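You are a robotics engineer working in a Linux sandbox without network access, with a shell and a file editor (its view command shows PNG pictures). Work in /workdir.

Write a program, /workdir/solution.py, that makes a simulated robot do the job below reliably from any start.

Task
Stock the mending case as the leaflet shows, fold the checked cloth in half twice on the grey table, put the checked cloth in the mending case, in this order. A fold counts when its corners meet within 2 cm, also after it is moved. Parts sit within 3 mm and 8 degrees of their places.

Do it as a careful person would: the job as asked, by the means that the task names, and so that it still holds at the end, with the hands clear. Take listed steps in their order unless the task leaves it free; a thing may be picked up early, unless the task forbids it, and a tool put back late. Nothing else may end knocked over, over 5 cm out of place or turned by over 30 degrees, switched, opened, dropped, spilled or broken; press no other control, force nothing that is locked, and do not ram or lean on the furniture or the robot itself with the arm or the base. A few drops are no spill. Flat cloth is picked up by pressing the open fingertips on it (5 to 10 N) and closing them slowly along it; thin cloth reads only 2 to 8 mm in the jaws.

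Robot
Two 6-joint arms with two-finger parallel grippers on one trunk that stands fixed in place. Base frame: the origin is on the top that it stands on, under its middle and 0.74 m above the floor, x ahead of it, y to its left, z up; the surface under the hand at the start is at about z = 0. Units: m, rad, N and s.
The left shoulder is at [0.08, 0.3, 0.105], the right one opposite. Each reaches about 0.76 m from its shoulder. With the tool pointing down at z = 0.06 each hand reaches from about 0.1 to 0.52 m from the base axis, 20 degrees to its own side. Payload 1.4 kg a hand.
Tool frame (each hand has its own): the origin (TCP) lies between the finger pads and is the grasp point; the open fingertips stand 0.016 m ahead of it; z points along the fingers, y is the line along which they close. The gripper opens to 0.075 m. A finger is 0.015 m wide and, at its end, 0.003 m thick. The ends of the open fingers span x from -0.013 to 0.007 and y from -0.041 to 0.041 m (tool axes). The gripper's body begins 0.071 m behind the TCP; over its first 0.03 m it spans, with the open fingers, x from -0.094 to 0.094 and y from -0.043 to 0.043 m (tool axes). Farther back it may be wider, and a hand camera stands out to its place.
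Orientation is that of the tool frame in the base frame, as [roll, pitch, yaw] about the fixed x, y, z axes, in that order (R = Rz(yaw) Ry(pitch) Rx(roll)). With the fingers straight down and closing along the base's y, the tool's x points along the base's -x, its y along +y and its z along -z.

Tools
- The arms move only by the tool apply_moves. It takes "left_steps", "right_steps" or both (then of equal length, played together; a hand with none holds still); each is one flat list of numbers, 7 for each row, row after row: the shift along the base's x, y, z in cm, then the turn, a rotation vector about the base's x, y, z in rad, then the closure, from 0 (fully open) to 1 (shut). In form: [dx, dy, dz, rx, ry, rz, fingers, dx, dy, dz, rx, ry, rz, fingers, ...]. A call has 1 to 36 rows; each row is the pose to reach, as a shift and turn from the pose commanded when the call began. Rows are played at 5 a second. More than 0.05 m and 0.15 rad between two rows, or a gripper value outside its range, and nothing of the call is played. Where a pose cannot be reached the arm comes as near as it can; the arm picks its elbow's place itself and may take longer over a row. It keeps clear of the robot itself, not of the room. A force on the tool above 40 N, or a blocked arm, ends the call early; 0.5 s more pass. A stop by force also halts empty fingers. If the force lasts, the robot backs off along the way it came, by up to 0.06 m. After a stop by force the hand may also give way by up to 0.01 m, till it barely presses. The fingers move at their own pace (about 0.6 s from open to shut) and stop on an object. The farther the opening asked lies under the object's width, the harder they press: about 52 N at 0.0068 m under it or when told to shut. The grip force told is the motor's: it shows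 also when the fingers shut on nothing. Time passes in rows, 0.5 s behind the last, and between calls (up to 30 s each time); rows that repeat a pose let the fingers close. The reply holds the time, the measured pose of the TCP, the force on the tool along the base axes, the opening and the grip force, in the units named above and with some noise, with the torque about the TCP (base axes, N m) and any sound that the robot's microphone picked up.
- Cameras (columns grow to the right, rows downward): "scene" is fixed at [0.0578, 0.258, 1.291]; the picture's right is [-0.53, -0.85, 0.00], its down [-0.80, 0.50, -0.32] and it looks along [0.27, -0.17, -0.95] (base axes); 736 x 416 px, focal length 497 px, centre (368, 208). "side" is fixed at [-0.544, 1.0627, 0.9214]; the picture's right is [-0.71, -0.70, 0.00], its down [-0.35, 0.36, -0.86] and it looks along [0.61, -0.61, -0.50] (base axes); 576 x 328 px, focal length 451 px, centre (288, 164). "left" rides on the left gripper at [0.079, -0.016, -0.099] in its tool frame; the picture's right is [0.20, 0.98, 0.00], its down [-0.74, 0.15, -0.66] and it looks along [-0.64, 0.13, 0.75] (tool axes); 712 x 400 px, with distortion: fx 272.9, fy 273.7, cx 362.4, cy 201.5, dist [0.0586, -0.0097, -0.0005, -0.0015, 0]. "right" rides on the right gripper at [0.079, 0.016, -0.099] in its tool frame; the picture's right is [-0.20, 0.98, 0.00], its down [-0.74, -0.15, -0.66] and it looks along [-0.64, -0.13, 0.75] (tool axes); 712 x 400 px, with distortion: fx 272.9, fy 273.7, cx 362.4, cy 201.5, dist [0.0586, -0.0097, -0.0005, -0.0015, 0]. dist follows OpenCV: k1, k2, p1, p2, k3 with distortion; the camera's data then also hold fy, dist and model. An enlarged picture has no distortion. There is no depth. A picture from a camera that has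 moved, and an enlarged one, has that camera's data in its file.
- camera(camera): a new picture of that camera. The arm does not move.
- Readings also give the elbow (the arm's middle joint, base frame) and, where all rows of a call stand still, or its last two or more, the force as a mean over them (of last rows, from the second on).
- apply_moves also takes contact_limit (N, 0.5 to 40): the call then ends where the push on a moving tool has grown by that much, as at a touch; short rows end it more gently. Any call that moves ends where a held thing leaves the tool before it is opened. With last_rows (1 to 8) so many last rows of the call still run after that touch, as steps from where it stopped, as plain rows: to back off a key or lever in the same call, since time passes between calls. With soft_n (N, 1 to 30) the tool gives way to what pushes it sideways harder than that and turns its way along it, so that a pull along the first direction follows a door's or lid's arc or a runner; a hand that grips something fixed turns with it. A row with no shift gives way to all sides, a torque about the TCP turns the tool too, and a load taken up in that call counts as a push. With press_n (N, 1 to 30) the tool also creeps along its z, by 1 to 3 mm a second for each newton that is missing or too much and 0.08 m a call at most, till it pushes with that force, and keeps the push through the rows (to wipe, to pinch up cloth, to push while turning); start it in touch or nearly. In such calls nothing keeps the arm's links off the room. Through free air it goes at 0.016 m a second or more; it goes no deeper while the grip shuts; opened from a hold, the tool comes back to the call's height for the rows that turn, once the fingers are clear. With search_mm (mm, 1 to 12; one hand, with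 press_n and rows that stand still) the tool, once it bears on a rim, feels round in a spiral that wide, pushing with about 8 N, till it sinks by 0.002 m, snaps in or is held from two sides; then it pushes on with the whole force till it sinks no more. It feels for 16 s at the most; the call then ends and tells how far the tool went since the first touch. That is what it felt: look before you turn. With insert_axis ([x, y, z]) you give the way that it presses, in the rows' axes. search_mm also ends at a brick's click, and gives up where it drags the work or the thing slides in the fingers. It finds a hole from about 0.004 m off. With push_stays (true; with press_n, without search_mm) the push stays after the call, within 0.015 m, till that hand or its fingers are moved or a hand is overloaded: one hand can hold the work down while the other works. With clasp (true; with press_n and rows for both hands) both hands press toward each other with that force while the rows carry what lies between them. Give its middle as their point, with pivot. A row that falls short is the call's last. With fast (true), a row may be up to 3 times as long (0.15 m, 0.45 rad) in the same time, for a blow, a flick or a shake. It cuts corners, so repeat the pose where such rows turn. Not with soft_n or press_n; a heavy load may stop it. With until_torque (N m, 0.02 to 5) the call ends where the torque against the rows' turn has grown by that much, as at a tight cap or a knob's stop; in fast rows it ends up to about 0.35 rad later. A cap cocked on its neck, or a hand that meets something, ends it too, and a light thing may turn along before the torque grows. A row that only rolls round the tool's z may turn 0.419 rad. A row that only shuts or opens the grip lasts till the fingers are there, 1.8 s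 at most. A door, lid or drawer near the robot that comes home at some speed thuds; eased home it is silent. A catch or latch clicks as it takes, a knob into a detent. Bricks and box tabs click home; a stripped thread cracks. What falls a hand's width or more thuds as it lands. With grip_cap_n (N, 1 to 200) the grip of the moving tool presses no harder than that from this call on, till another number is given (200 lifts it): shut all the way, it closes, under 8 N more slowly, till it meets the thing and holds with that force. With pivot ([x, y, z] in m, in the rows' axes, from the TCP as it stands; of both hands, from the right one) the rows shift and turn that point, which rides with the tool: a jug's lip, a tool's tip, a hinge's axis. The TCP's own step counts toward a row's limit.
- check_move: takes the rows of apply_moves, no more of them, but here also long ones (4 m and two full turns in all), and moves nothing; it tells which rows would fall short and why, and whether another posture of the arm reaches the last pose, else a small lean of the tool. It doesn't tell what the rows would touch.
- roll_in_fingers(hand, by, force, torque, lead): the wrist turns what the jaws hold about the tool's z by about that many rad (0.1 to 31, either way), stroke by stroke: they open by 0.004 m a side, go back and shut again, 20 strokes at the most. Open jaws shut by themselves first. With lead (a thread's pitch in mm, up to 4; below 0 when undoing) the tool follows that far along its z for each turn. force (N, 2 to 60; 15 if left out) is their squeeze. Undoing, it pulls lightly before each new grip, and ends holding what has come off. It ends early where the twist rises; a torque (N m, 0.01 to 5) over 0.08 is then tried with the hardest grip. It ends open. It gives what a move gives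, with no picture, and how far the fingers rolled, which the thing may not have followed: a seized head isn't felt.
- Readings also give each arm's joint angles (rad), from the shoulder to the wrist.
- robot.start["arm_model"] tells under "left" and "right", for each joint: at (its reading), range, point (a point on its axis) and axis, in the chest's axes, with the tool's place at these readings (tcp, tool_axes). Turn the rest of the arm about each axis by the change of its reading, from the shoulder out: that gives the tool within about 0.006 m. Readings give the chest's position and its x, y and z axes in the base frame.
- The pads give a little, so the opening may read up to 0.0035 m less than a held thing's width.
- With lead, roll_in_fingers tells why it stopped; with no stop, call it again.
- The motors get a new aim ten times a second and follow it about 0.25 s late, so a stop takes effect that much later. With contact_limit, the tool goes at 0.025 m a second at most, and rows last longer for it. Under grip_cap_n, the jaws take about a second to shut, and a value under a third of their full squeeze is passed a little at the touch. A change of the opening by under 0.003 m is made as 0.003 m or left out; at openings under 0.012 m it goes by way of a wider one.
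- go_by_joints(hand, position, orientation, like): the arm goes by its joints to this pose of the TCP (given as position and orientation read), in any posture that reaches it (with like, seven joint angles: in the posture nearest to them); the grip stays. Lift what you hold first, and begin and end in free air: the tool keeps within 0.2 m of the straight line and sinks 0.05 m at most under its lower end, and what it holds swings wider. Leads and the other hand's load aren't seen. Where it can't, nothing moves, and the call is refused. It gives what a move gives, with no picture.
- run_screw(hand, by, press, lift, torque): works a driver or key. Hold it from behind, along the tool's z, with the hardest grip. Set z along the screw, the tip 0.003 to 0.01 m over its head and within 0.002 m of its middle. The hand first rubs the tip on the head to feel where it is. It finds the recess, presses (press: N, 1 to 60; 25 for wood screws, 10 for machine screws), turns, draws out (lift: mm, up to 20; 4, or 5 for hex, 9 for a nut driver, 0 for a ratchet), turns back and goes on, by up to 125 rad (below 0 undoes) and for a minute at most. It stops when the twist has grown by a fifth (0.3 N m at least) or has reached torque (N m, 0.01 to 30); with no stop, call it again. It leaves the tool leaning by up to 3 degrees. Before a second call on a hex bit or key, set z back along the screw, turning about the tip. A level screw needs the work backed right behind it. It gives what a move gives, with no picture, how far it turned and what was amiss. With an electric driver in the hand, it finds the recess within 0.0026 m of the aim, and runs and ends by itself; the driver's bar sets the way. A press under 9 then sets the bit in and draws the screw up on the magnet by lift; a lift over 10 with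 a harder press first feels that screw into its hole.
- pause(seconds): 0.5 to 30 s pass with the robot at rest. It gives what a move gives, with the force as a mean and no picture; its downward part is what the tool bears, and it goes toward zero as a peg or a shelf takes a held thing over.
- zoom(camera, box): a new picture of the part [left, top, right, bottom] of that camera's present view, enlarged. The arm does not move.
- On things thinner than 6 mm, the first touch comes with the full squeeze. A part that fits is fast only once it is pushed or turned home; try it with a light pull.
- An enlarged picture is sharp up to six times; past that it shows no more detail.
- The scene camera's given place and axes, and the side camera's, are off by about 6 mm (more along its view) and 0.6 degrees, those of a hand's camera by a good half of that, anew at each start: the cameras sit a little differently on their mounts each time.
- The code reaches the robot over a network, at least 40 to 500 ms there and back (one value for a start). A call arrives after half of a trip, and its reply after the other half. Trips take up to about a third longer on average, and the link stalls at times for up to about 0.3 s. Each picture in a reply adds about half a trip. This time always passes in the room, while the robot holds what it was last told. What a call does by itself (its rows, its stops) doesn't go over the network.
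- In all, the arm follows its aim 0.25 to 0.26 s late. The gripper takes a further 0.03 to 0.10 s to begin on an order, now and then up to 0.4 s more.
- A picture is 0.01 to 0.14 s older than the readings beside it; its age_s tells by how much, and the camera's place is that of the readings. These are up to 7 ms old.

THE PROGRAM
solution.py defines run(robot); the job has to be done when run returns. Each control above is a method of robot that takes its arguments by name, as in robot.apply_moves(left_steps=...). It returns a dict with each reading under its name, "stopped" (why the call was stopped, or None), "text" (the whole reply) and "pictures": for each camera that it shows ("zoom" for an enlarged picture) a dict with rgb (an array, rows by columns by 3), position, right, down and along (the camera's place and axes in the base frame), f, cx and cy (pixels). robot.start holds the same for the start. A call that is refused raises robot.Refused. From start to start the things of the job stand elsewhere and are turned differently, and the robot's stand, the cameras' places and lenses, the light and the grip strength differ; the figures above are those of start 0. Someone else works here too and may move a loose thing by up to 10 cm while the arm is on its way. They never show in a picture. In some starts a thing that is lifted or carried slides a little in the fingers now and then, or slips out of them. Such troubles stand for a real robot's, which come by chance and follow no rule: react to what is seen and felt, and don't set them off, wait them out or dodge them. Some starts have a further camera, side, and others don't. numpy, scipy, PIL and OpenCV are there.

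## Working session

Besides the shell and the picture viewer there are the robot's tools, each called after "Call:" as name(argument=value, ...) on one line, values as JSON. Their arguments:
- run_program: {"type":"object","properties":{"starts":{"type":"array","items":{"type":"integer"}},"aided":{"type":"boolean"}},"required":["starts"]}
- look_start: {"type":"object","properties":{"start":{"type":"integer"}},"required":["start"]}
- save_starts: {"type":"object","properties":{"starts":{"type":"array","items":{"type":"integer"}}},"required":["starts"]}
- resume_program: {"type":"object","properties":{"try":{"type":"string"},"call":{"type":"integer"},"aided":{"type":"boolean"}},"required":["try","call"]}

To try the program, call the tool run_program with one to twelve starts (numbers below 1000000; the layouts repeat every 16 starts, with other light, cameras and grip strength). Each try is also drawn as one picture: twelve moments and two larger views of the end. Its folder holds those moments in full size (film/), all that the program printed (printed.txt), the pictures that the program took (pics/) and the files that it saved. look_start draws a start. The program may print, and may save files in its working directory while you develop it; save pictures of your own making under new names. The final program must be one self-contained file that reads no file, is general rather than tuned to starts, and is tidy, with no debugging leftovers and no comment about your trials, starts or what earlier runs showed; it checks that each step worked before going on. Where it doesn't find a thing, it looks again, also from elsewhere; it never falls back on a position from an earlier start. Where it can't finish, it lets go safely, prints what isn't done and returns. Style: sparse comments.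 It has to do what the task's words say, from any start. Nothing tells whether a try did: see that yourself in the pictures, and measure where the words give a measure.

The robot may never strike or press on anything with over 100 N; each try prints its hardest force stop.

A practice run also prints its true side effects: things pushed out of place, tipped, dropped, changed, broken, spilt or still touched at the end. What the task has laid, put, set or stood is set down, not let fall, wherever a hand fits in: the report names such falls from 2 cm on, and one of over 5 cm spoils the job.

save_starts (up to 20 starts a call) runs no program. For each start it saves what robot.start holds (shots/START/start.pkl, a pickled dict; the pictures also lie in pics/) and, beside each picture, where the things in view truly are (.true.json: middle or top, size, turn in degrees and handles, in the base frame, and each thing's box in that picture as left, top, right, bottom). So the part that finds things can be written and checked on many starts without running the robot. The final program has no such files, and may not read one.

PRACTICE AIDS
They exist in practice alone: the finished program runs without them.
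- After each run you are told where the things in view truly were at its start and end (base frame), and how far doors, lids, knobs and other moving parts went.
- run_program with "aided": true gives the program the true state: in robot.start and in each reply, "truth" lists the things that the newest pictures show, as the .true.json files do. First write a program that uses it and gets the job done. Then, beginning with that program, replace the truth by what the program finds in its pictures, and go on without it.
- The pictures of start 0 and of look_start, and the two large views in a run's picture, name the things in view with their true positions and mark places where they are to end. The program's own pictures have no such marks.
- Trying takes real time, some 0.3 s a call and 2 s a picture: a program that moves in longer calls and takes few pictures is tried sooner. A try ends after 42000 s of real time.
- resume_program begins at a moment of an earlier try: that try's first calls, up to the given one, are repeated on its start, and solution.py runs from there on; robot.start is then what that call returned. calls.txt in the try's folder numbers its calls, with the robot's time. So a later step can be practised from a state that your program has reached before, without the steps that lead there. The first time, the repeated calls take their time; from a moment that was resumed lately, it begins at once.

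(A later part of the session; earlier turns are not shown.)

View /workdir/v/a.png

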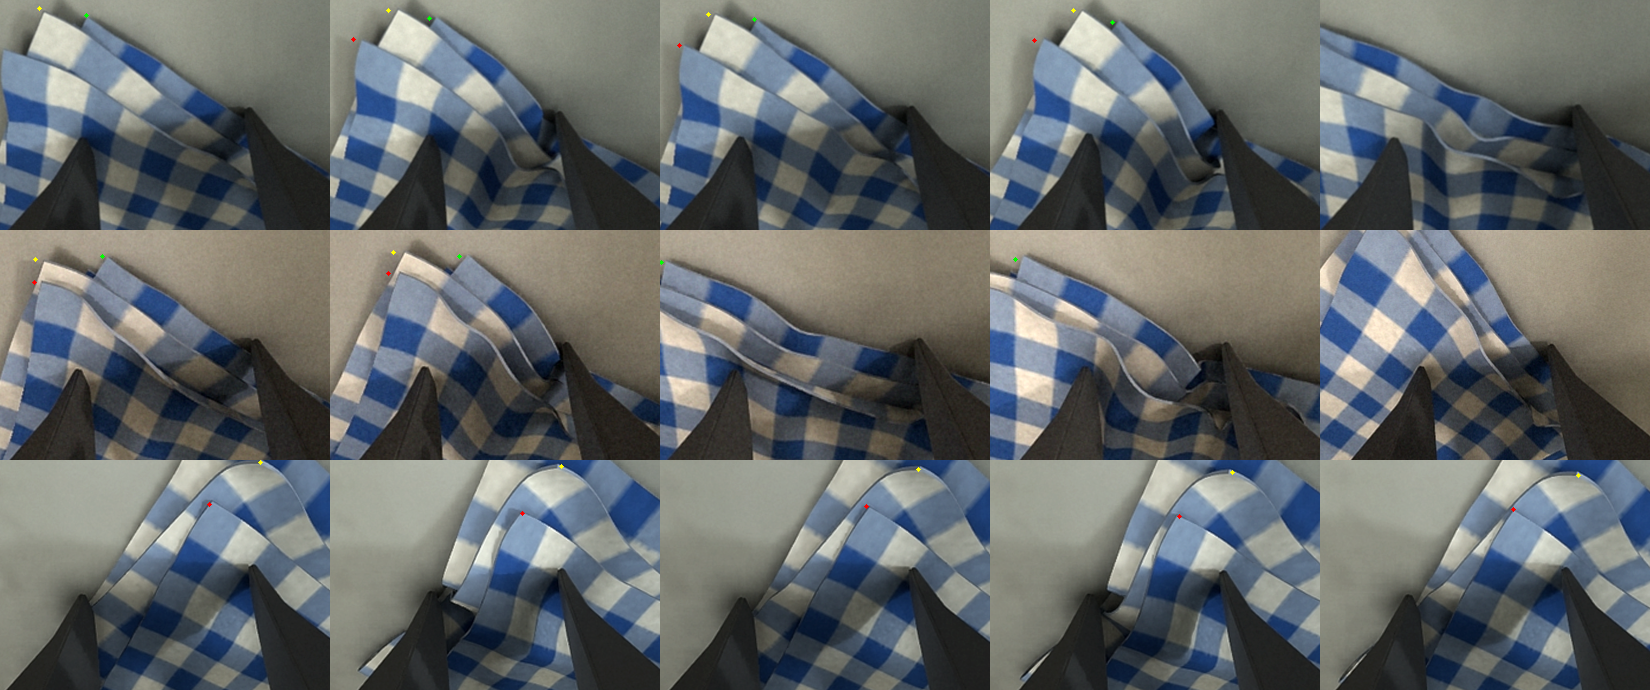

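```bash
cd /workdir; cat devlib.py | head -50; cat > t72.py <<'E'
from devlib import *
import re,os,pickle
out=[]
for d in sorted(os.listdir('runs')):
    if not re.fullmatch(sys.argv[1],d): continue
    V=runviews(d); tcase=truecase(int(d.split('start')[1])%16)
    cor=lambda m:apply(m['case']@inverse(tcase),[c for c in m['truth'] if 'own_corners' in c][0]['own_corners'])
    R=[i for i,m in enumerate(V) if m['camera']=='right' and 'dev_step' in m['who']]; S=[i for i,m in enumerate(V) if m['camera']=='scene' and 'dev_step' in m['who']]; Lf=[i for i,m in enumerate(V) if m['camera']=='left' and 'dev_step' in m['who']]
    if not R: continue
    F=[i for i,m in enumerate(V) if i>R[-1] and 'survey' in m['who']]
    if not F: continue
    C=cor(V[R[0]]); E=cor(V[F[0]]); o=C[1:3].mean(0)*[1,1,0]
    rec=dict(d=d,C=C-o,E=E-E[1:3].mean(0),tip=tip(V[R[0]]['tool'])-o,ltip=tip(V[Lf[0]]['tool'])-o,gap=V[R[0]]['gap'],O=cor(V[R[1]])-o)
    xs=np.arange(-.03,.2,.0005); ys=np.arange(-.03,.19,.0005)
    P=o+grid(xs,ys,[.006]).reshape(len(xs),len(ys),3).transpose(1,0,2)
    for k,i in (('r',R[0]),('s',S[0]),('r1',R[1]),('s1',S[1]),('l',Lf[0])):
        v=load(V[i]); uv=v.project(P).astype(np.float32); rec[k]=cv2.remap(bgr(v),uv[...,0],uv[...,1],cv2.INTER_LINEAR); rec[k+'eye']=v.eye-o
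    v=load(V[F[0]]); uv=v.project(P-o+E[1:3].mean(0)*[1,1,0]).astype(np.float32); rec['f']=cv2.remap(bgr(v),uv[...,0],uv[...,1],cv2.INTER_LINEAR)
    out.append(rec)
pickle.dump(out,open('v/land.pkl','wb')); print(len(out))
E
python3 t72.py '14[3567]_.*'
cat > t73.py <<'E'
import pickle,cv2,sys,numpy as np
A=pickle.load(open('v/land.pkl','rb')); A.sort(key=lambda r:r['E'][3,0]); ims=[]
for r in [A[i] for i in eval(sys.argv[2])]:
    im=cv2.convertScaleAbs(r[sys.argv[1]][20:int(sys.argv[3]) if sys.argv[3:] else 200,20:440].copy(),alpha=1.2); E=r['E']*1000
    for k,col,y in ((3,(0,255,255),22),(0,(0,0,255),28)):
        for j in range(0,10,2): x=int(40+2*(E[k,0]+j*16.65)); cv2.line(im,(x,y),(x+33,y),col,1)
    cv2.circle(im,(int(40+2000*r['tip'][0]),int(40+2000*r['tip'][1])),3,(0,255,0),-1)
    cv2.putText(im,r['d'].replace('_start','/')+' 0:%.0f,%.0f,%.0f 3:%.0f,%.0f,%.0f g%.1f'%(*E[0],*E[3],r['gap']*1000),(3,12),0,.45,(0,255,255),1); ims.append(im)
while len(ims)%4: ims.append(ims[0]*0)
cv2.imwrite('v/a.png',np.vstack([np.hstack(ims[i:i+4]) for i in range(0,len(ims),4)]))
E
python3 t73.py r '[0,1,2,3,4,5,6,7,20,21,22,23,40,41,42,43,44,45,46,47]'
```

```text
import glob,pickle,json,sys,time
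from mont import mont
def dev(*a,level=1,**k):
    if level<=VERB: print(*[np.round(x,4) if isinstance(x,(np.ndarray,float,np.floating)) else x for x in a])
VERB=1
for f in sorted(glob.glob('/workdir/src/[0-9]*.py')): exec(compile(open(f).read(),f,'exec'))
np.set_printoptions(precision=4,suppress=True,linewidth=200)
def picframe(p): return pose(p['position'],Rotation.from_matrix(np.array([p['right'],p['down'],p['along']]).T).as_matrix())
def shot(i,name='scene'):
    p=pickle.load(open(f'/workdir/shots/{i}/start.pkl','rb'))['pictures'][name]; rgb=p['rgb']
    if 'dist' in p:
        K=np.array([[p['f'],0,p['cx']-.5],[0,p['fy'],p['cy']-.5],[0,0,1]]); K2=K.copy(); K2[1,1]=p['f']; rgb=cv2.undistort(rgb,K,p['dist'],None,K2)
    return View(rgb,p['f'],(p['cx'],p['cy']),picframe(p),tint(grey_of(rgb))-TABLE_TINT)
def truth(i):
    T={}
    for j in range(i%16,36,16):
      for f in glob.glob(f'/workdir/shots/{j}/pics/*.true.json'):
        for t in json.load(open(f))['things']: T[(t['name'],tuple(t.get('centre',t.get('top'))))]=t
    return list(T.values())
def bgr(v): return np.ascontiguousarray(v.rgb[...,::-1].astype(np.uint8))
def dots(im,uv,col=(0,255,0),r=0):
    for u,v in uv.reshape(-1,2):
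        if 0<=u<im.shape[1]-1 and 0<=v<im.shape[0]-1: cv2.circle(im,(int(round(u)),int(round(v))),r,col,-1)
    return im
def truecase(i):
    tr=[t for t in truth(i) if t['name']=='mending case' and 'top' in t][0]['top']; return pose([tr[0]-.18,tr[1],0])
def trueparts(i):
    T=[t for t in json.load(open(f'/workdir/v/parts.json'))[str(i%16)].items()]
    return {k:np.array(v+[0.]) for k,v in T}
def fingers_in_camera(gap,mount=CAMERA):
    return [apply(inverse(mount),[[x,s*(gap/2+t),z] for x,z in FINGER for t in (0,finger_thickness(z))]) for s in (1,-1)]
def picview(f,cast=None,gap=.075):
    p=json.load(open(f[:-4]+'.json')); rgb=cv2.imread(f)[...,::-1]
    if 'dist' in p:
        K=np.array([[p['f'],0,p['cx']-.5],[0,p['fy'],p['cy']-.5],[0,0,1]]); K2=K.copy(); K2[1,1]=p['f']; rgb=cv2.undistort(rgb,K,np.array(p['dist']),None,K2)
    return View(rgb,p['f'],(p['cx'],p['cy']),picframe(p),tint(grey_of(rgb))-TABLE_TINT if cast is None else cast,fingers_in_camera(gap) if gap is not None else ())

def runviews(run):
    """views of a run: list of dicts with .view loaded lazily"""
    d=glob.glob(f'/workdir/runs/{run}')[0]; out=[]
    with open(d+'/views.pkl','rb') as f:
        while True:
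            try: out.append(pickle.load(f))
            except EOFError: break
    fs=sorted(glob.glob(d+'/pics/*_zoom.png'),key=lambda f:int(f.split('/')[-1].split('_')[0]))
    if len(fs)!=len(out): print('pictures',len(fs),'views',len(out))
    for m,f in zip(out[::-1],fs[::-1]): m['file']=f
    return out
def load(m): return View(cv2.imread(m['file'])[...,::-1],m['focal'],m['centre'],m['frame'],m['cast'],m['screens'])
def state(f):
48
```

View /workdir/v/a.png

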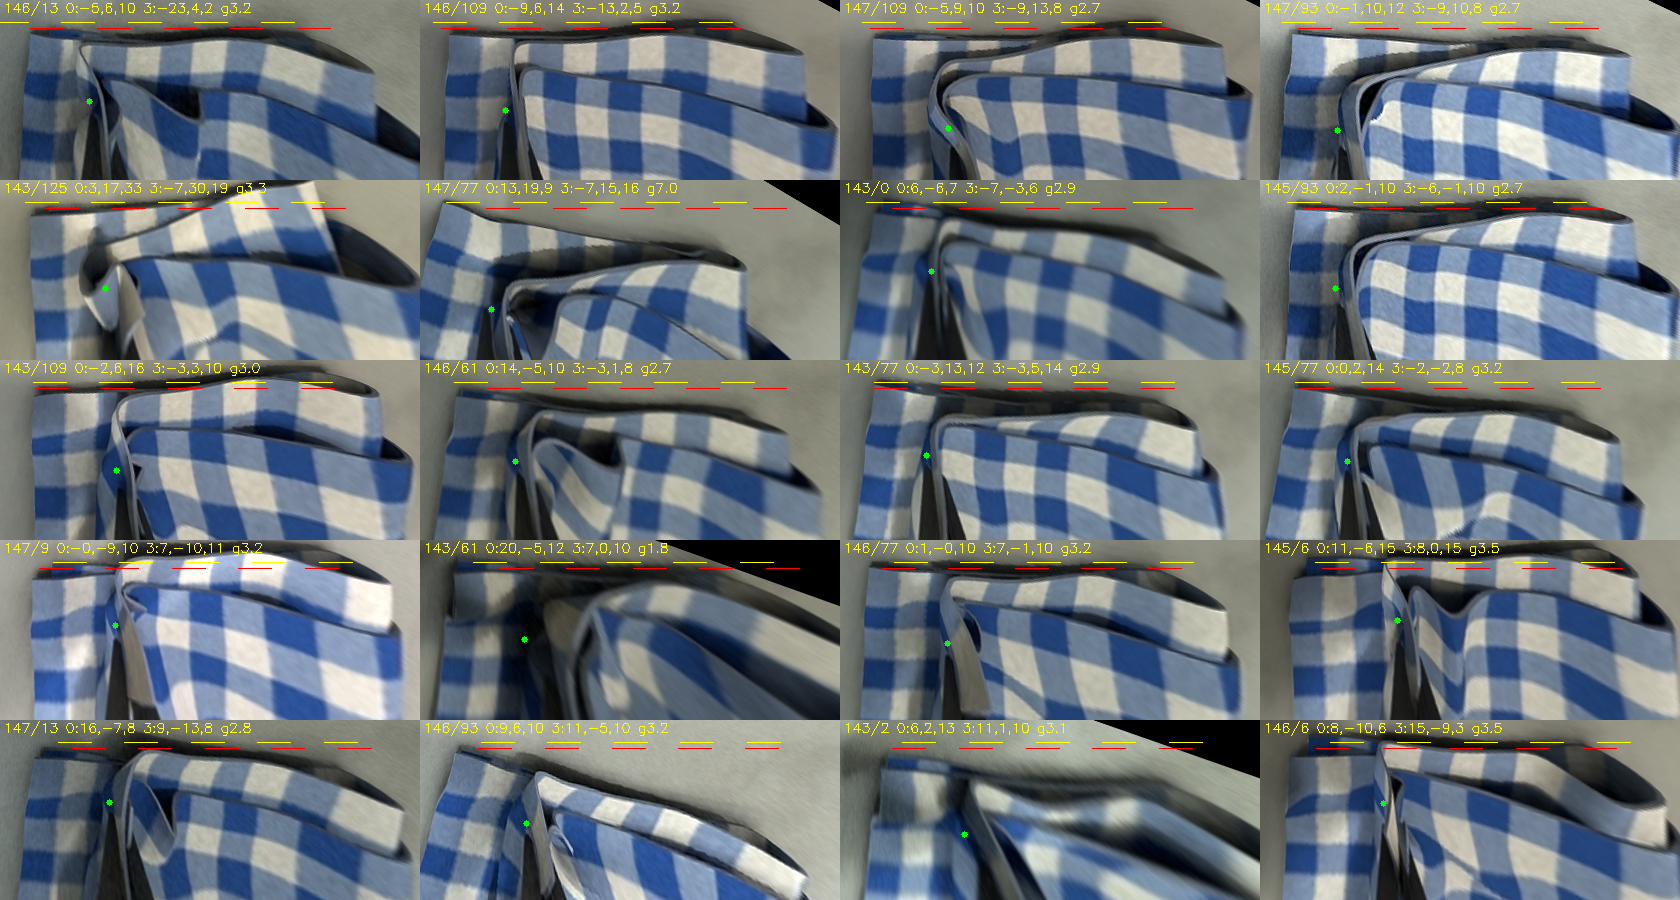

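```bash
cd /workdir && cat > t74.py <<'E'
import pickle,numpy as np
np.set_printoptions(precision=1,suppress=True,linewidth=200)
A=pickle.load(open('v/land.pkl','rb')); B=[r for r in A if not r['d'].startswith('147') and r['d']!='143_start125']
E=np.array([r['E'] for r in B])*1000
print('mean',E.mean(0).ravel()); print('sd',E.std(0).ravel())
M3=np.linalg.norm(E[:,:,None]-E[:,None],axis=-1).max((1,2)); M2=np.linalg.norm(E[:,:,None,:2]-E[:,None,:,:2],axis=-1).max((1,2))
print(np.sort(M3).round()); print(np.sort(M2).round())
F=np.c_[E[:,0,:2],E[:,3,:2],E[:,1,:2],[r['tip'][:2]*1000 for r in B],[r['ltip'][:2]*1000 for r in B],[r['gap']*1000 for r in B]]
print(F.mean(0),F.std(0)); print(np.corrcoef(F.T)[:4]*10)
print([r['reye'].round(3).tolist() for r in B[::6]])
E
python3 t74.py; python3 t73.py s '[0,1,2,3,20,21,22,23,44,45,46,47]' 330
```

```text
mean [ 5.3 -0.3 10.9  3.4 -0.5 -0.3 -3.4  0.5  0.3 -0.6 -1.2  8.9]
sd [9.8 5.5 2.3 1.2 1.6 0.3 1.2 1.6 0.3 7.1 3.1 3.2]
[10. 11. 12. 13. 13. 13. 13. 14. 14. 14. 14. 14. 14. 16. 16. 16. 16. 16. 17. 18. 18. 18. 19. 19. 19. 19. 20. 21. 23. 25. 26. 28. 29. 37. 40.]
[ 5.  6.  6.  7.  8.  8.  8.  9.  9.  9.  9. 10. 10. 10. 12. 12. 12. 13. 13. 13. 14. 14. 15. 15. 16. 17. 17. 17. 18. 23. 25. 28. 28. 37. 37.]
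[  5.3  -0.3  -0.6  -1.2   3.4  -0.5  29.5  30.7  23.6 140.4   3.1] [9.8 5.5 7.1 3.1 1.2 1.6 8.2 4.2 8.2 4.2 1. ]
[[10.  -2.4  2.4  1.3 -3.6 -3.3  5.9 -3.3  5.8 -4.1  2.6]
 [-2.4 10.  -2.9  5.5 -1.9  5.3 -1.6  4.6 -2.   4.9  0.6]
 [ 2.4 -2.9 10.  -3.6 -1.4 -3.8  5.1 -1.7  5.4 -1.7 -0.7]
 [ 1.3  5.5 -3.6 10.  -2.4  3.1  1.3  2.4  1.2  1.7  0. ]]
[[-0.002, -0.095, 0.074], [0.006, -0.098, 0.073], [-0.011, -0.087, 0.076], [0.014, -0.103, 0.074], [-0.012, -0.087, 0.076], [0.008, -0.101, 0.075]]
```

View /workdir/v/a.png

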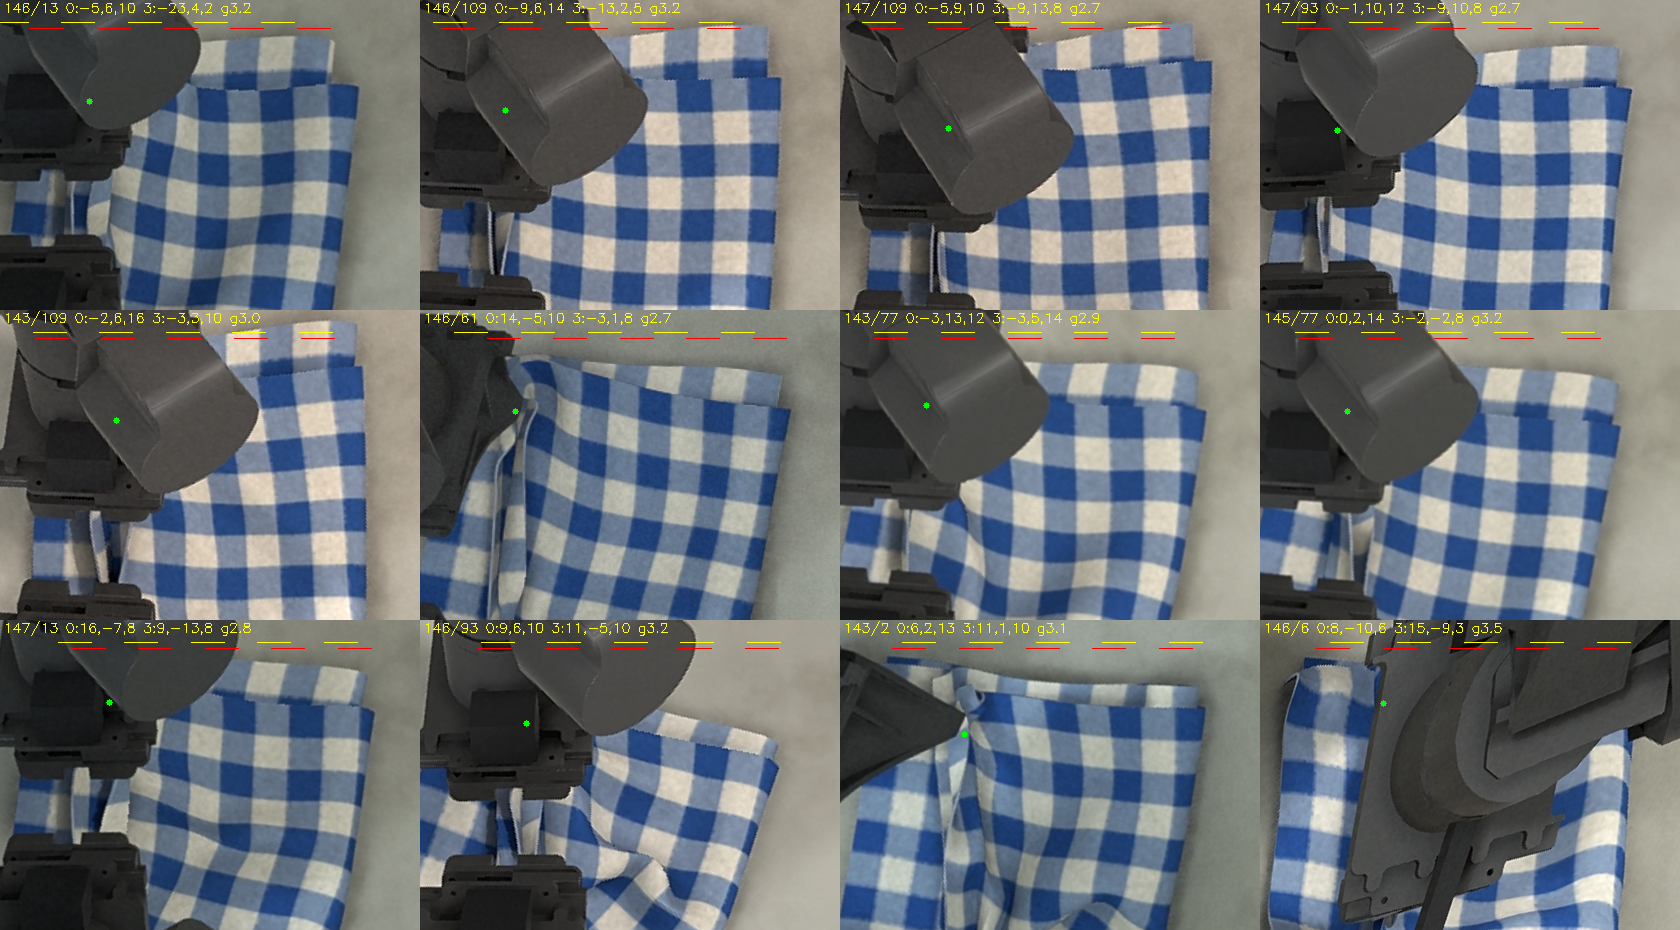

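```bash
cd /workdir && cat > t74.py <<'E'
import pickle,numpy as np,re
A=pickle.load(open('v/land.pkl','rb'))
f=lambda v:','.join('%d'%round(x*1000) for x in v)
vec=lambda ws:np.array([[float(x) for x in w.split(',')] for w in ws if w!='|'])/1000
for r in sorted(A,key=lambda r:r['E'][0,0]-r['E'][3,0]):
    L=open('runs/'+r['d']+'/log.txt').read(); P=vec(re.findall(r'now pressed (.*)',L)[-1].split()); S=vec(re.findall(r'now shut (.*)',L)[-1].split()); g=re.findall(r'GAP \S+ (\S+)',L)[-1]
    print(r['d'].replace('_start','/')[1:],'R'*('roll' in L.split('\n')[[i for i,l in enumerate(L.split('\n')) if 'VAR' in l][0]]),'t'+f(r['tip'][:1]),'g'+g,'in'+f((P[5]-P[[0,3]])[:,1]),'dp'+f((P[[0,3]]-P[5])[:,0]+.02),'s'+f((S[0]-S[5])),f((S[3]-S[5])[1:]),'>',f(r['E'][0]),f(r['E'][3]))
E
python3 t74.py
```

```text
46/6  t42 g3.5 in26,27 dp36,21 s4,-21,12 -31,11 > 8,-10,6 15,-9,3
47/9  t38 g3.2 in24,28 dp37,22 s2,-23,9 -27,17 > 0,-9,10 7,-10,11
46/77  t34 g3.2 in24,28 dp36,23 s7,-22,8 -26,14 > 1,0,10 7,-1,10
43/45 R t24 g3.4 in26,28 dp36,22 s14,-27,-1 -27,16 > -5,-11,8 0,-8,6
43/2 R t42 g3.1 in28,31 dp31,19 s14,-24,-4 -27,18 > 6,2,13 11,1,10
46/45  t25 g3.5 in27,28 dp36,22 s3,-28,-1 -21,25 > -9,-2,11 -4,-3,7
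45/109  t25 g3.0 in25,29 dp37,25 s4,-24,9 -27,18 > -7,5,8 -4,0,8
43/29 R t33 g3.2 in26,28 dp36,21 s5,-24,6 -25,17 > 3,0,12 6,-1,10
46/93  t33 g3.2 in27,29 dp37,24 s6,-24,8 -29,15 > 9,6,10 11,-5,10
45/2  t35 g3.4 in28,31 dp33,20 s11,-28,-4 -28,8 > 4,-5,14 5,-4,9
45/45  t23 g3.0 in25,28 dp37,23 s7,-24,7 -26,20 > -2,1,9 -2,-6,9
43/77  t23 g3.2 in23,26 dp37,24 s2,-14,15 -19,21 > -3,13,12 -3,5,14
45/9  t27 g3.2 in22,25 dp36,22 s3,-18,12 -23,18 > 0,0,10 0,-3,8
46/0  t27 g3.1 in24,28 dp35,22 s4,-22,8 -25,18 > 3,2,13 3,2,10
43/109  t38 g3.0 in25,28 dp39,28 s5,-20,12 -23,21 > -2,6,16 -3,3,10
43/93  t17 g2.7 in25,31 dp35,22 s3,-13,10 -27,14 > -2,-1,10 -4,-2,10
45/125  t27 g3.0 in23,27 dp34,21 s5,-24,6 -24,15 > 5,8,10 2,0,13
45/77  t24 g3.2 in23,26 dp37,26 s3,-17,13 -22,18 > 0,2,14 -2,-2,8
45/6  t49 g3.5 in23,26 dp39,25 s5,-22,-2 -11,5 > 11,-6,15 8,0,15
47/109  t34 g2.7 in27,30 dp39,27 s4,-13,12 -25,21 > -5,9,10 -9,13,8
46/9  t28 g3.2 in25,28 dp36,22 s9,-22,6 -26,14 > 2,3,11 -1,-4,12
46/109  t23 g3.2 in26,28 dp41,29 s6,-23,-1 -29,29 > -9,6,14 -13,2,5
45/61  t27 g3.0 in25,24 dp35,23 s2,-10,12 -16,24 > 3,-1,9 -1,0,7
45/29  t16 g2.6 in27,29 dp35,22 s3,-16,12 -29,16 > 2,-5,11 -4,-3,10
47/6  t34 g3.0 in25,26 dp36,23 s5,-21,8 -23,16 > 2,-16,5 -4,-18,2
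43/13 R t41 g1.8 in25,23 dp37,24 s3,-11,7 -15,16 > 13,-4,9 6,3,6
47/13  t35 g3.0 in27,27 dp35,22 s8,-22,5 -20,21 > 16,-7,8 9,-13,8
46/125  t16 g3.0 in26,27 dp37,23 s3,-13,11 -26,18 > 5,-4,10 -2,-4,8
46/29  t22 g2.9 in28,31 dp35,20 s3,-21,11 -23,-2 > 1,5,7 -6,0,12
47/45  t50 g2.6 in27,28 dp37,23 s8,-24,7 -24,20 > 11,-13,15 4,-16,7
45/93  t18 g2.7 in25,28 dp36,26 s3,-13,11 -25,21 > 2,-1,10 -6,-1,10
47/93  t19 g2.7 in27,28 dp37,24 s3,-14,12 -25,23 > -1,10,12 -9,10,8
47/29  t21 g2.6 in28,29 dp35,21 s5,-17,9 -31,12 > 10,-10,10 2,-13,10
47/0  t45 g3.4 in23,24 dp38,24 s4,-12,17 -21,20 > 4,-15,9 -5,-8,7
46/2  t30 g2.0 in30,31 dp33,20 s4,-19,10 -29,12 > 13,-1,12 3,-1,12
43/125  t33 g3.3 in25,27 dp35,22 s9,-23,4 -23,9 > 3,17,33 -7,30,19
43/0  t26 g3.1 in21,21 dp37,24 s3,-7,11 -9,25 > 6,-6,7 -7,-3,6
45/13  t32 g2.8 in25,25 dp36,23 s5,-17,12 -16,25 > 9,-9,8 -4,-3,6
43/61 R t32 g2.1 in24,23 dp36,24 s5,-16,11 -15,25 > 20,-5,12 7,0,10
47/125  t18 g2.2 in25,30 dp35,20 s9,-16,10 -26,14 > 10,12,10 -6,10,10
46/61  t28 g2.7 in26,25 dp36,24 s3,-13,10 -15,25 > 14,-5,10 -3,1,8
47/2  t34 g2.8 in29,29 dp32,19 s2,-17,9 -21,23 > 20,-16,7 3,-11,6
46/13  t25 g3.2 in27,26 dp36,23 s4,-19,9 -13,24 > -5,6,10 -23,4,2
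47/61  t45 g3.0 in26,24 dp36,22 s3,-14,12 -17,26 > 19,-18,7 0,-11,6
47/77  t16 g7.0 in25,28 dp38,24 s5,-14,12 -22,8 > 13,19,9 -7,15,16
43/9 R t38 g3.2 in23,24 dp37,27 s1,-21,1 -21,6 > 23,7,12 -4,0,17
43/6  t38 g2.5 in22,21 dp39,25 s4,-13,8 -14,25 > 31,-5,12 -6,1,10
45/0  t45 g8.6 in24,20 dp39,26 s0,-18,4 -10,15 > 33,0,15 -4,2,6
```

```bash
cd /workdir && cat > t75.py <<'E'
import pickle,numpy as np,re,cv2
np.set_printoptions(precision=2,suppress=True,linewidth=200)
A=pickle.load(open('v/land.pkl','rb'))
xs=np.arange(-30,200,.5); ys=np.arange(-30,190,.5); XX,YY=np.meshgrid(xs,ys)
def shade(im):
    im=cv2.GaussianBlur(im.astype(np.float32),(0,0),1.5)+8; return np.log(im[...,0]/im[...,2]), im.max(-1)
def phase(im,x0,x1,y0,y1,axis=0):
    s,b=shade(im); m=(XX>x0)&(XX<x1)&(YY>y0)&(YY<y1); ok=(b[m]>.62*np.percentile(b,90))
    if ok.mean()<.4: return np.nan,np.nan,0
    x,y,s=XX[m][ok][::7],YY[m][ok][::7],s[m][ok][::7]; xc,yc=(x0+x1)/2,(y0+y1)/2; best=None
    if axis: x,y,xc,yc=y,x,yc,xc
    for t in np.arange(-.4,.41,.02):
        u=xc+(x-xc)*np.cos(t)+(y-yc)*np.sin(t); D=np.c_[np.cos(np.pi*u/16.65),np.sin(np.pi*u/16.65),u*0+1]; c=np.linalg.lstsq(D,s,rcond=None)[0]; q=1-(s-D@c).var()/s.var()
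        if best is None or q>best[2]: best=(np.arctan2(c[0],-c[1])*16.65/np.pi if not axis else np.arctan2(-c[0],c[1])*16.65/np.pi,t,q)
    return best
if __name__=='__main__':
  R=[]
  for r in A:
    p,t,q=phase(r['s'],95,145,40,74); py,ty,qy=phase(r['s'],95,145,35,85,1); h,th,qh=phase(r['r'],55,105,40,74); E=r['E']*1000
    R.append([p,t*100,py,ty*100,h,th*100,r['tip'][0]*1000,r['tip'][1]*1000,*E[0,:2],*E[3,:2]]); print(r['d'].replace('_start','/')[1:],*['%.0f'%x for x in R[-1]],'q%.1f'%q)
  np.save('v/R.npy',R)
E
python3 t75.py | sort -k2 -n | paste - -
```

```text
46/45 -11 0 16 2 -14 -10 25 30 -9 -2 -4 -3 q0.4	45/45 -10 16 -7 -2 -8 0 23 28 -2 1 -2 -6 q0.5
46/9 -10 10 -8 -18 3 -6 28 30 2 3 -1 -4 q0.4	47/6 -10 6 12 22 16 6 34 15 2 -16 -4 -18 q0.3
43/45 -9 -4 11 2 -15 -6 24 26 -5 -11 0 -8 q0.4	47/9 -9 -8 7 -6 -5 0 38 23 -0 -9 7 -10 q0.4
45/109 -8 4 -12 2 -9 -8 25 36 -7 5 -4 -0 q0.4	45/77 -7 4 -0 -8 -6 12 24 31 0 2 -2 -2 q0.4
45/125 -6 6 8 -18 0 -16 27 35 5 8 2 0 q0.4	45/9 -6 -2 -8 -10 8 -32 27 32 -0 -0 -0 -3 q0.4
46/109 -6 -2 -15 2 -8 -4 23 35 -9 6 -13 2 q0.4	46/13 -6 4 -11 6 -13 -40 25 31 -5 6 -23 4 q0.4
43/9 -5 -20 3 18 13 -40 38 31 23 7 -4 -0 q0.5	46/0 -5 12 2 -20 6 -22 27 35 3 2 3 2 q0.4
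43/0 -4 6 -9 -4 -5 0 26 26 6 -6 -7 -3 q0.5	46/29 -4 14 -3 -20 4 -8 22 32 1 5 -6 -0 q0.4
43/29 -3 2 -6 -14 -14 -40 33 33 3 -0 6 -1 q0.4	45/2 -3 2 16 -16 6 0 35 28 4 -5 5 -4 q0.4
45/29 -3 4 -14 -16 -2 2 16 35 2 -5 -4 -3 q0.4	46/77 -3 -6 -15 -4 -3 -24 34 32 1 -0 7 -1 q0.4
43/77 -2 -8 -7 0 -5 -4 23 28 -3 13 -3 5 q0.5	43/93 -2 0 -16 0 -3 6 17 34 -2 -1 -4 -2 q0.4
45/61 -2 2 -12 -8 -2 -10 27 30 3 -1 -1 -0 q0.4	47/125 -2 -16 -9 -32 5 40 18 46 10 12 -6 10 q0.1
43/109 -1 -2 10 4 -1 -30 38 35 -2 6 -3 3 q0.4	43/2 -1 -4 -12 -8 6 -2 42 37 6 2 11 1 q0.4
45/0 -1 -24 16 4 -9 -10 45 26 33 0 -4 2 q0.3	46/93 -1 14 8 -22 7 -26 33 32 9 6 11 -5 q0.4
43/125 -0 -8 7 14 3 -34 33 34 3 17 -7 30 q0.4	43/6 nan nan nan nan -11 16 38 26 31 -5 -6 1 q0.0
45/6 nan nan nan nan 14 -2 49 20 11 -6 8 0 q0.0	45/93 0 2 15 0 -1 8 18 34 2 -1 -6 -1 q0.4
46/6 nan nan nan nan 5 18 42 22 8 -10 15 -9 q0.0	47/29 -0 14 15 -26 1 12 21 26 10 -10 2 -13 q0.4
46/125 1 4 15 -2 -0 8 16 33 5 -4 -2 -4 q0.4	47/93 1 -14 -10 0 -1 -14 19 45 -1 10 -9 10 q0.5
43/61 2 -2 -12 -4 8 32 32 30 20 -5 7 0 q0.4	46/61 3 0 -10 -14 -3 -40 28 31 14 -5 -3 1 q0.4
47/0 4 -2 -0 0 2 0 45 22 4 -15 -5 -8 q0.4	47/109 4 -4 12 6 2 -24 34 44 -5 9 -9 13 q0.4
46/2 6 0 -14 -18 16 6 30 39 13 -1 3 -1 q0.4	45/13 7 10 15 -6 6 10 32 29 9 -9 -4 -3 q0.4
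47/13 7 -4 -13 -10 8 -2 35 21 16 -7 9 -13 q0.4	47/2 8 16 14 -26 -17 6 34 26 20 -16 3 -11 q0.4
47/77 10 40 -14 -34 4 28 16 45 13 19 -7 15 q0.6	43/13 11 -4 7 2 10 0 41 24 13 -4 6 3 q0.4
47/45 14 -2 -4 8 13 18 50 17 11 -13 4 -16 q0.4	47/61 14 6 0 -10 11 40 45 18 19 -18 0 -11 q0.3
```

```bash
cd /workdir && cat > t76.py <<'E'
import pickle,numpy as np
np.set_printoptions(precision=2,suppress=True,linewidth=200)
A=pickle.load(open('v/land.pkl','rb')); R=np.load('v/R.npy'); N=[r['d'].replace('_start','/')[1:] for r in A]
ok=np.array([n not in('43/125','45/0','43/9','47/77') for n in N])&~np.isnan(R[:,0]); R=R[ok]; N=np.array(N)[ok]
names='p t py ty h th tx tyy'.split()
for nm,y in (('c0x',R[:,8]),('c3x',R[:,10]),('mx',(R[:,8]+R[:,10])/2),('my',(R[:,9]+R[:,11])/2)):
    print(nm,'sd %.1f'%y.std())
    for cols in ([6],[0],[0,6],[0,1,6],[0,3,6],[0,3,6,7],[7],[3,7],[1,3,7],[1,3,6,7]):
        D=np.c_[R[:,cols],y*0+1]; c=np.linalg.lstsq(D,y,rcond=None)[0]; e=y-D@c
        if (nm=='my')==(0 not in cols and cols!=[6]): print('  ',[names[i] for i in cols],c,'sd %.1f'%e.std(),[(N[i],round(e[i])) for i in np.argsort(-abs(e))[:2]])
E
python3 t76.py | sed 's/np.str_//g'
```

```text
c0x sd 7.5
   ['tx'] [ 0.35 -6.28] sd 6.9 [(('43/61'), 15), (('47/2'), 14)]
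   ['p'] [0.84 5.07] sd 5.3 [(('43/61'), 13), (('47/109'), -13)]
   ['p', 'tx'] [0.81 0.05 3.67] sd 5.3 [(('43/61'), 13), (('47/109'), -13)]
   ['p', 't', 'tx'] [0.83 0.22 0.05 3.07] sd 5.1 [(('43/61'), 14), (('47/109'), -12)]
   ['p', 'ty', 'tx'] [ 0.69 -0.31  0.17 -2.12] sd 4.2 [(('43/61'), 14), (('47/6'), 13)]
   ['p', 'ty', 'tx', 'tyy'] [ 0.71 -0.35  0.02 -0.35 12.35] sd 3.7 [(('43/61'), 15), (('47/6'), 9)]
c3x sd 6.5
   ['tx'] [  0.36 -11.52] sd 5.8 [(('46/13'), -20), (('46/109'), -10)]
   ['p'] [ 0.24 -0.6 ] sd 6.3 [(('46/13'), -21), (('43/2'), 12)]
   ['p', 'tx'] [  0.     0.36 -11.49] sd 5.8 [(('46/13'), -20), (('46/109'), -10)]
   ['p', 't', 'tx'] [  0.01   0.06   0.37 -11.66] sd 5.8 [(('46/13'), -20), (('46/109'), -10)]
   ['p', 'ty', 'tx'] [ -0.1   -0.28   0.47 -16.66] sd 5.0 [(('46/13'), -17), (('47/0'), -9)]
   ['p', 'ty', 'tx', 'tyy'] [ -0.1   -0.29   0.42  -0.13 -11.31] sd 5.0 [(('46/13'), -16), (('47/0'), -9)]
mx sd 6.1
   ['tx'] [ 0.36 -8.9 ] sd 5.3 [(('46/13'), -14), (('43/61'), 11)]
   ['p'] [0.54 2.23] sd 5.1 [(('46/13'), -13), (('47/109'), -11)]
   ['p', 'tx'] [ 0.41  0.21 -3.91] sd 4.9 [(('46/13'), -12), (('47/109'), -12)]
   ['p', 't', 'tx'] [ 0.42  0.14  0.21 -4.29] sd 4.8 [(('46/13'), -13), (('47/109'), -11)]
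   ['p', 'ty', 'tx'] [ 0.29 -0.29  0.32 -9.39] sd 3.8 [(('43/61'), 11), (('46/13'), -9)]
   ['p', 'ty', 'tx', 'tyy'] [ 0.31 -0.32  0.22 -0.24  0.52] sd 3.5 [(('43/61'), 11), (('46/13'), -9)]
my sd 6.8
   ['tyy'] [  0.85 -28.1 ] sd 3.7 [(('43/77'), 14), (('47/2'), -8)]
   ['ty', 'tyy'] [  0.1    0.89 -28.72] sd 3.5 [(('43/77'), 13), (('47/2'), -6)]
   ['t', 'ty', 'tyy'] [ -0.06   0.08   0.87 -27.95] sd 3.5 [(('43/77'), 13), (('46/2'), -6)]
   ['t', 'ty', 'tx', 'tyy'] [ -0.07   0.08  -0.03   0.85 -26.41] sd 3.5 [(('43/77'), 12), (('46/2'), -6)]
```

```bash
cd /workdir && cat > t77.py <<'E'
import pickle,cv2,sys,numpy as np
A={r['d'].replace('_start','/')[1:]:r for r in pickle.load(open('v/land.pkl','rb'))}; ims=[]
for n in sys.argv[2:] or A:
  for key in sys.argv[1].split(','):
    r=A[n]; im=cv2.convertScaleAbs(r[key][0:260,20:440].copy(),alpha=1.2); E=r['E']*1000
    if key=='f':
        for k,col in ((3,(0,255,255)),(0,(0,0,255)),(1,(0,255,0)),(2,(0,255,0))): cv2.circle(im,(int(40+2*E[k,0]),int(60+2*E[k,1])),2,col,-1)
    cv2.putText(im,n+' 0:%.0f,%.0f,%.0f 3:%.0f,%.0f,%.0f g%.1f'%(*E[0],*E[3],r['gap']*1000),(3,12),0,.45,(0,255,255),1); ims.append(im)
while len(ims)%4: ims.append(ims[0]*0)
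cv2.imwrite('v/a.png',np.vstack([np.hstack(ims[i:i+4]) for i in range(0,len(ims),4)]))
E
python3 t77.py r,f 43/6 45/0 43/9 43/61 47/61 47/77 46/61 46/13
```

```text
(no output)
```

View /workdir/v/a.png

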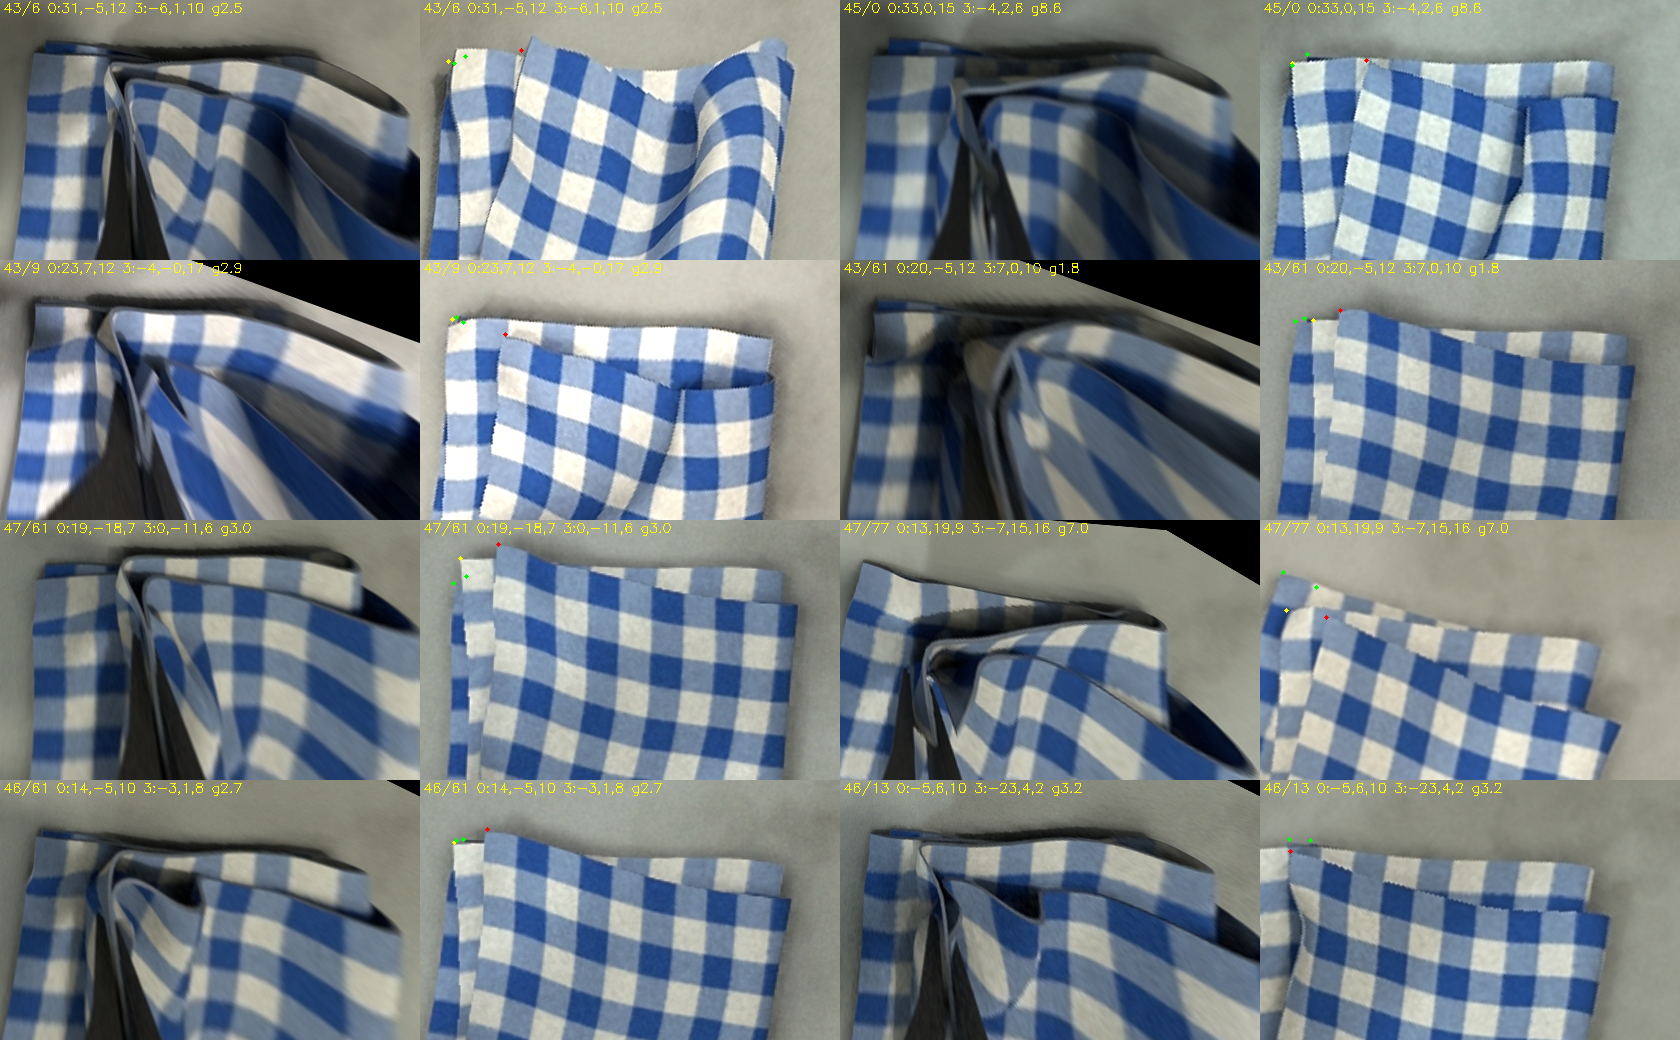

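```bash
cd /workdir
cat > e.py <<'E'
from ed import *
sub('7_cloth.py',"SHORT, SKEW, ALONG = .018, .018, .009","SHORT, SKEW, ALONG = .014, .019, .009")
sub('7_cloth.py',"2, (.028, .029), (.6, .55)","2, (.028, .03), (.6, .55)")
E
python3 e.py
cat > x/c24.py <<'E'

def trial(f, arm, start, inset, run_in, length, force, tilt):
    rig=f.rig; f.survey(); K=max(f.sheet.corners(), key=lambda e: place(e) @ (X-Y)); view,K=f.see_corner(X-Y); u,v=K[:3,1],K[:3,0]; R=np.array([-u,v,Z]).T
    def loc():
        rig.call('camera', camera='scene'); return true_corners(rig)@R
    L=loc(); corner=place(K)+inset*v+start*u
    def tool(at,gap,height):
        turn=rot(-tilt*np.cross(Z,u)); m=turn@hand_down(heading(v),.4)
        return arm.leaning([at_tip(corner+at*u+(height+.006*abs(m[2,0]))*Z+gap/2*turn@u,m)])[0]
    def do(rows): arm.follow([arm.pressing(tool(*r),sh*force) for *r,sh in rows],[r[1] for r in rows])
    arm.set_opening(0); arm.travel(tool(-.012,0,.05)); arm.settle(tool(-.008,0,.024)); arm.look()
    do([(-.002,0,.016,0)]+[(run_in*s,0,.012-.008*s,.5*s) for s in np.linspace(.15,1,5)]+[(run_in,0,.004,1)]); A=loc(); arm.look()
    if length: do([(run_in,g,.004,1) for g in np.linspace(0,length,8)[[1,2,3,4,5,6,7,7]]])
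    B=loc(); arm.look()
    rig.carry({arm:[shifted(arm.tool,h*Z) for h in (.006,.05)]},.008); E=loc(); arm.look()
    s=lambda v:','.join('%d'%round(x*1000) for x in v); rel=lambda P,i:(P[i]-P[[1,2]].mean(0))
    dev('H',f'@{start*1000:.0f},{inset*1000:.0f} F{force} t{tilt}', *[f'| {s(rel(L,i))} {s([(rel(P,i)-rel(L,i))[0] for P in (A,B)])} > {s(rel(E,i))}' for i in (0,3)], '| b',s((E-L)[2,:2]), 'M%.0f'%(norm(E[:,None]-E).max()*1000))

def run(robot):
  try:
    n,rig=ready(robot); T.update(now=1); T.update(VAR.get(n,{})); dev('VAR',VAR.get(n)); virtual_parts(rig); f=Folder(rig)
    f.persist(f.fold_twice); rig.left.stand_aside(grid(np.linspace(.1, .55, 8), np.linspace(-.4, .2, 12), [0]))
    for t in T['trials']:
        try: trial(f, rig.right, *t)
        except Trouble as e: dev('H', str(e)[:60]); f.recover()
    f.survey()
  except Exception as e: dev('CRASH',repr(e),[(x.name,x.lineno) for x in traceback.extract_tb(e.__traceback__)])
E
cat > x/var.py <<'E'
_S=[0,2,6,9,13,29,45,61,77,93,109,125]
VAR={n:dict(half=.168, trials=[(0,.03,.016,.07,*((4,.04),(8,.015))[i%2]),(0,.07,.016,0,4,.04),(.055,.03,.01,.07,*((4,.04),(8,.015))[i%2])]) for i,n in enumerate(_S)}
E
python3 bx.py x/var.py x/c24.py && python3 -u mock.py 0 2 2>&1 | grep -v slide; grep ' H ' /tmp/mock/log.txt; sed -n 166,189p src/5_robot.py; sed -n 276,292p src/5_robot.py
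```

```text
2609 lines
== 0
== 2
129 290s  H @0,30 F8 t0.015 | 5,-7,-5 -8,-2 > -6,-2,0 | -1,2,3 1,-1 > 0,4,-4 | b 1,-4 M11
141 309s  H @0,70 F4 t0.04 | -3,-2,-3 1,5 > -1,2,0 | -5,2,-3 6,9 > 0,-2,-2 | b -1,-8 M9
154 329s  H @55,30 F8 t0.015 | 5,-1,-7 -5,-2 > -1,4,-3 | 5,0,1 -12,-7 > -2,4,4 | b -4,-5 M7
    def ways(self, start, end):
        yield [start, end]
        for height in (.05, .07, .09, .11, .13, .16, .2):
            yield [start, *(self.raised(tool, max(height - tool[2, 3], 0)) for tool in (start, end)), end]
        ends = backward(self.root, np.array([start, end]))
        for spread in np.linspace(.1, .7, 120):
            first, last = forward(self.root, ends + self.rig.random.normal(0, spread, (2, 6)) * [1, 1, 1, 1, .3, 1])
            yield [start, self.raised(first, .04), self.raised(last, .04), end]

    def travel(self, end, margin=.014):
        """Go to a pose through free air."""
        start = self.tool
        at_ends = self.clearance([start, end], held=self.held)
        at_ends = np.maximum(at_ends * (at_ends > -1), [-.06, -.01]) - .002
        for stops in self.ways(start, end):
            if (self.clearance(stops[1:], held=self.held) < min(0, *at_ends)).any():
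                continue
            way = self.sweep(stops)
            gone = np.r_[0, np.cumsum(norm(np.diff(place(way), axis=0)))]
            needed = np.minimum(margin, np.minimum(at_ends[0] + .15 * gone, at_ends[1] + .15 * (gone[-1] - gone)))
            if (self.clearance(way, held=self.held) >= needed)[gone > .004].all() and self.rig.allows({self: paced(way)}):
                return self.follow(paced(way))
        raise Trouble(f'the {self.side} arm has no free way')

    def go_to_any(self, tools):
        if not any(map(self.gets_to, tools[:8])):
            raise Trouble(f'the {self.side} arm cannot get there')

    def stand_aside(self, points):
        """Leave the scene camera's sight of the points, and the room above them."""
        joints = np.array([[swing, *posture, 0, 0] for swing in span(1.8, .15) for posture in
                           ((-.5, .15, -.6), (-.9, .35, -.45), (-.3, -.3, -.7), (.1, .1, -.9))])
        tools = np.concatenate([[self.tool], forward(self.root, joints)])
        tools = tools[self.clearance(tools, held=self.held) > .03]
        eyes = place(self.rig.scene.frame), points.mean(0) + 9 * Z
        hidden = [sum(screened(points, eye, centres, radii + spare).mean() for eye, spare in zip(eyes, (.015, .08)))
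                  for centres, radii in map(self.bulk, backward(self.root, tools))]
        tools = tools[np.argsort(np.array(hidden) + .002 * self.effort(tools))]
        if len(tools) and self.effort(tools[0]) > .01:
            self.go_to_any(tools)
```

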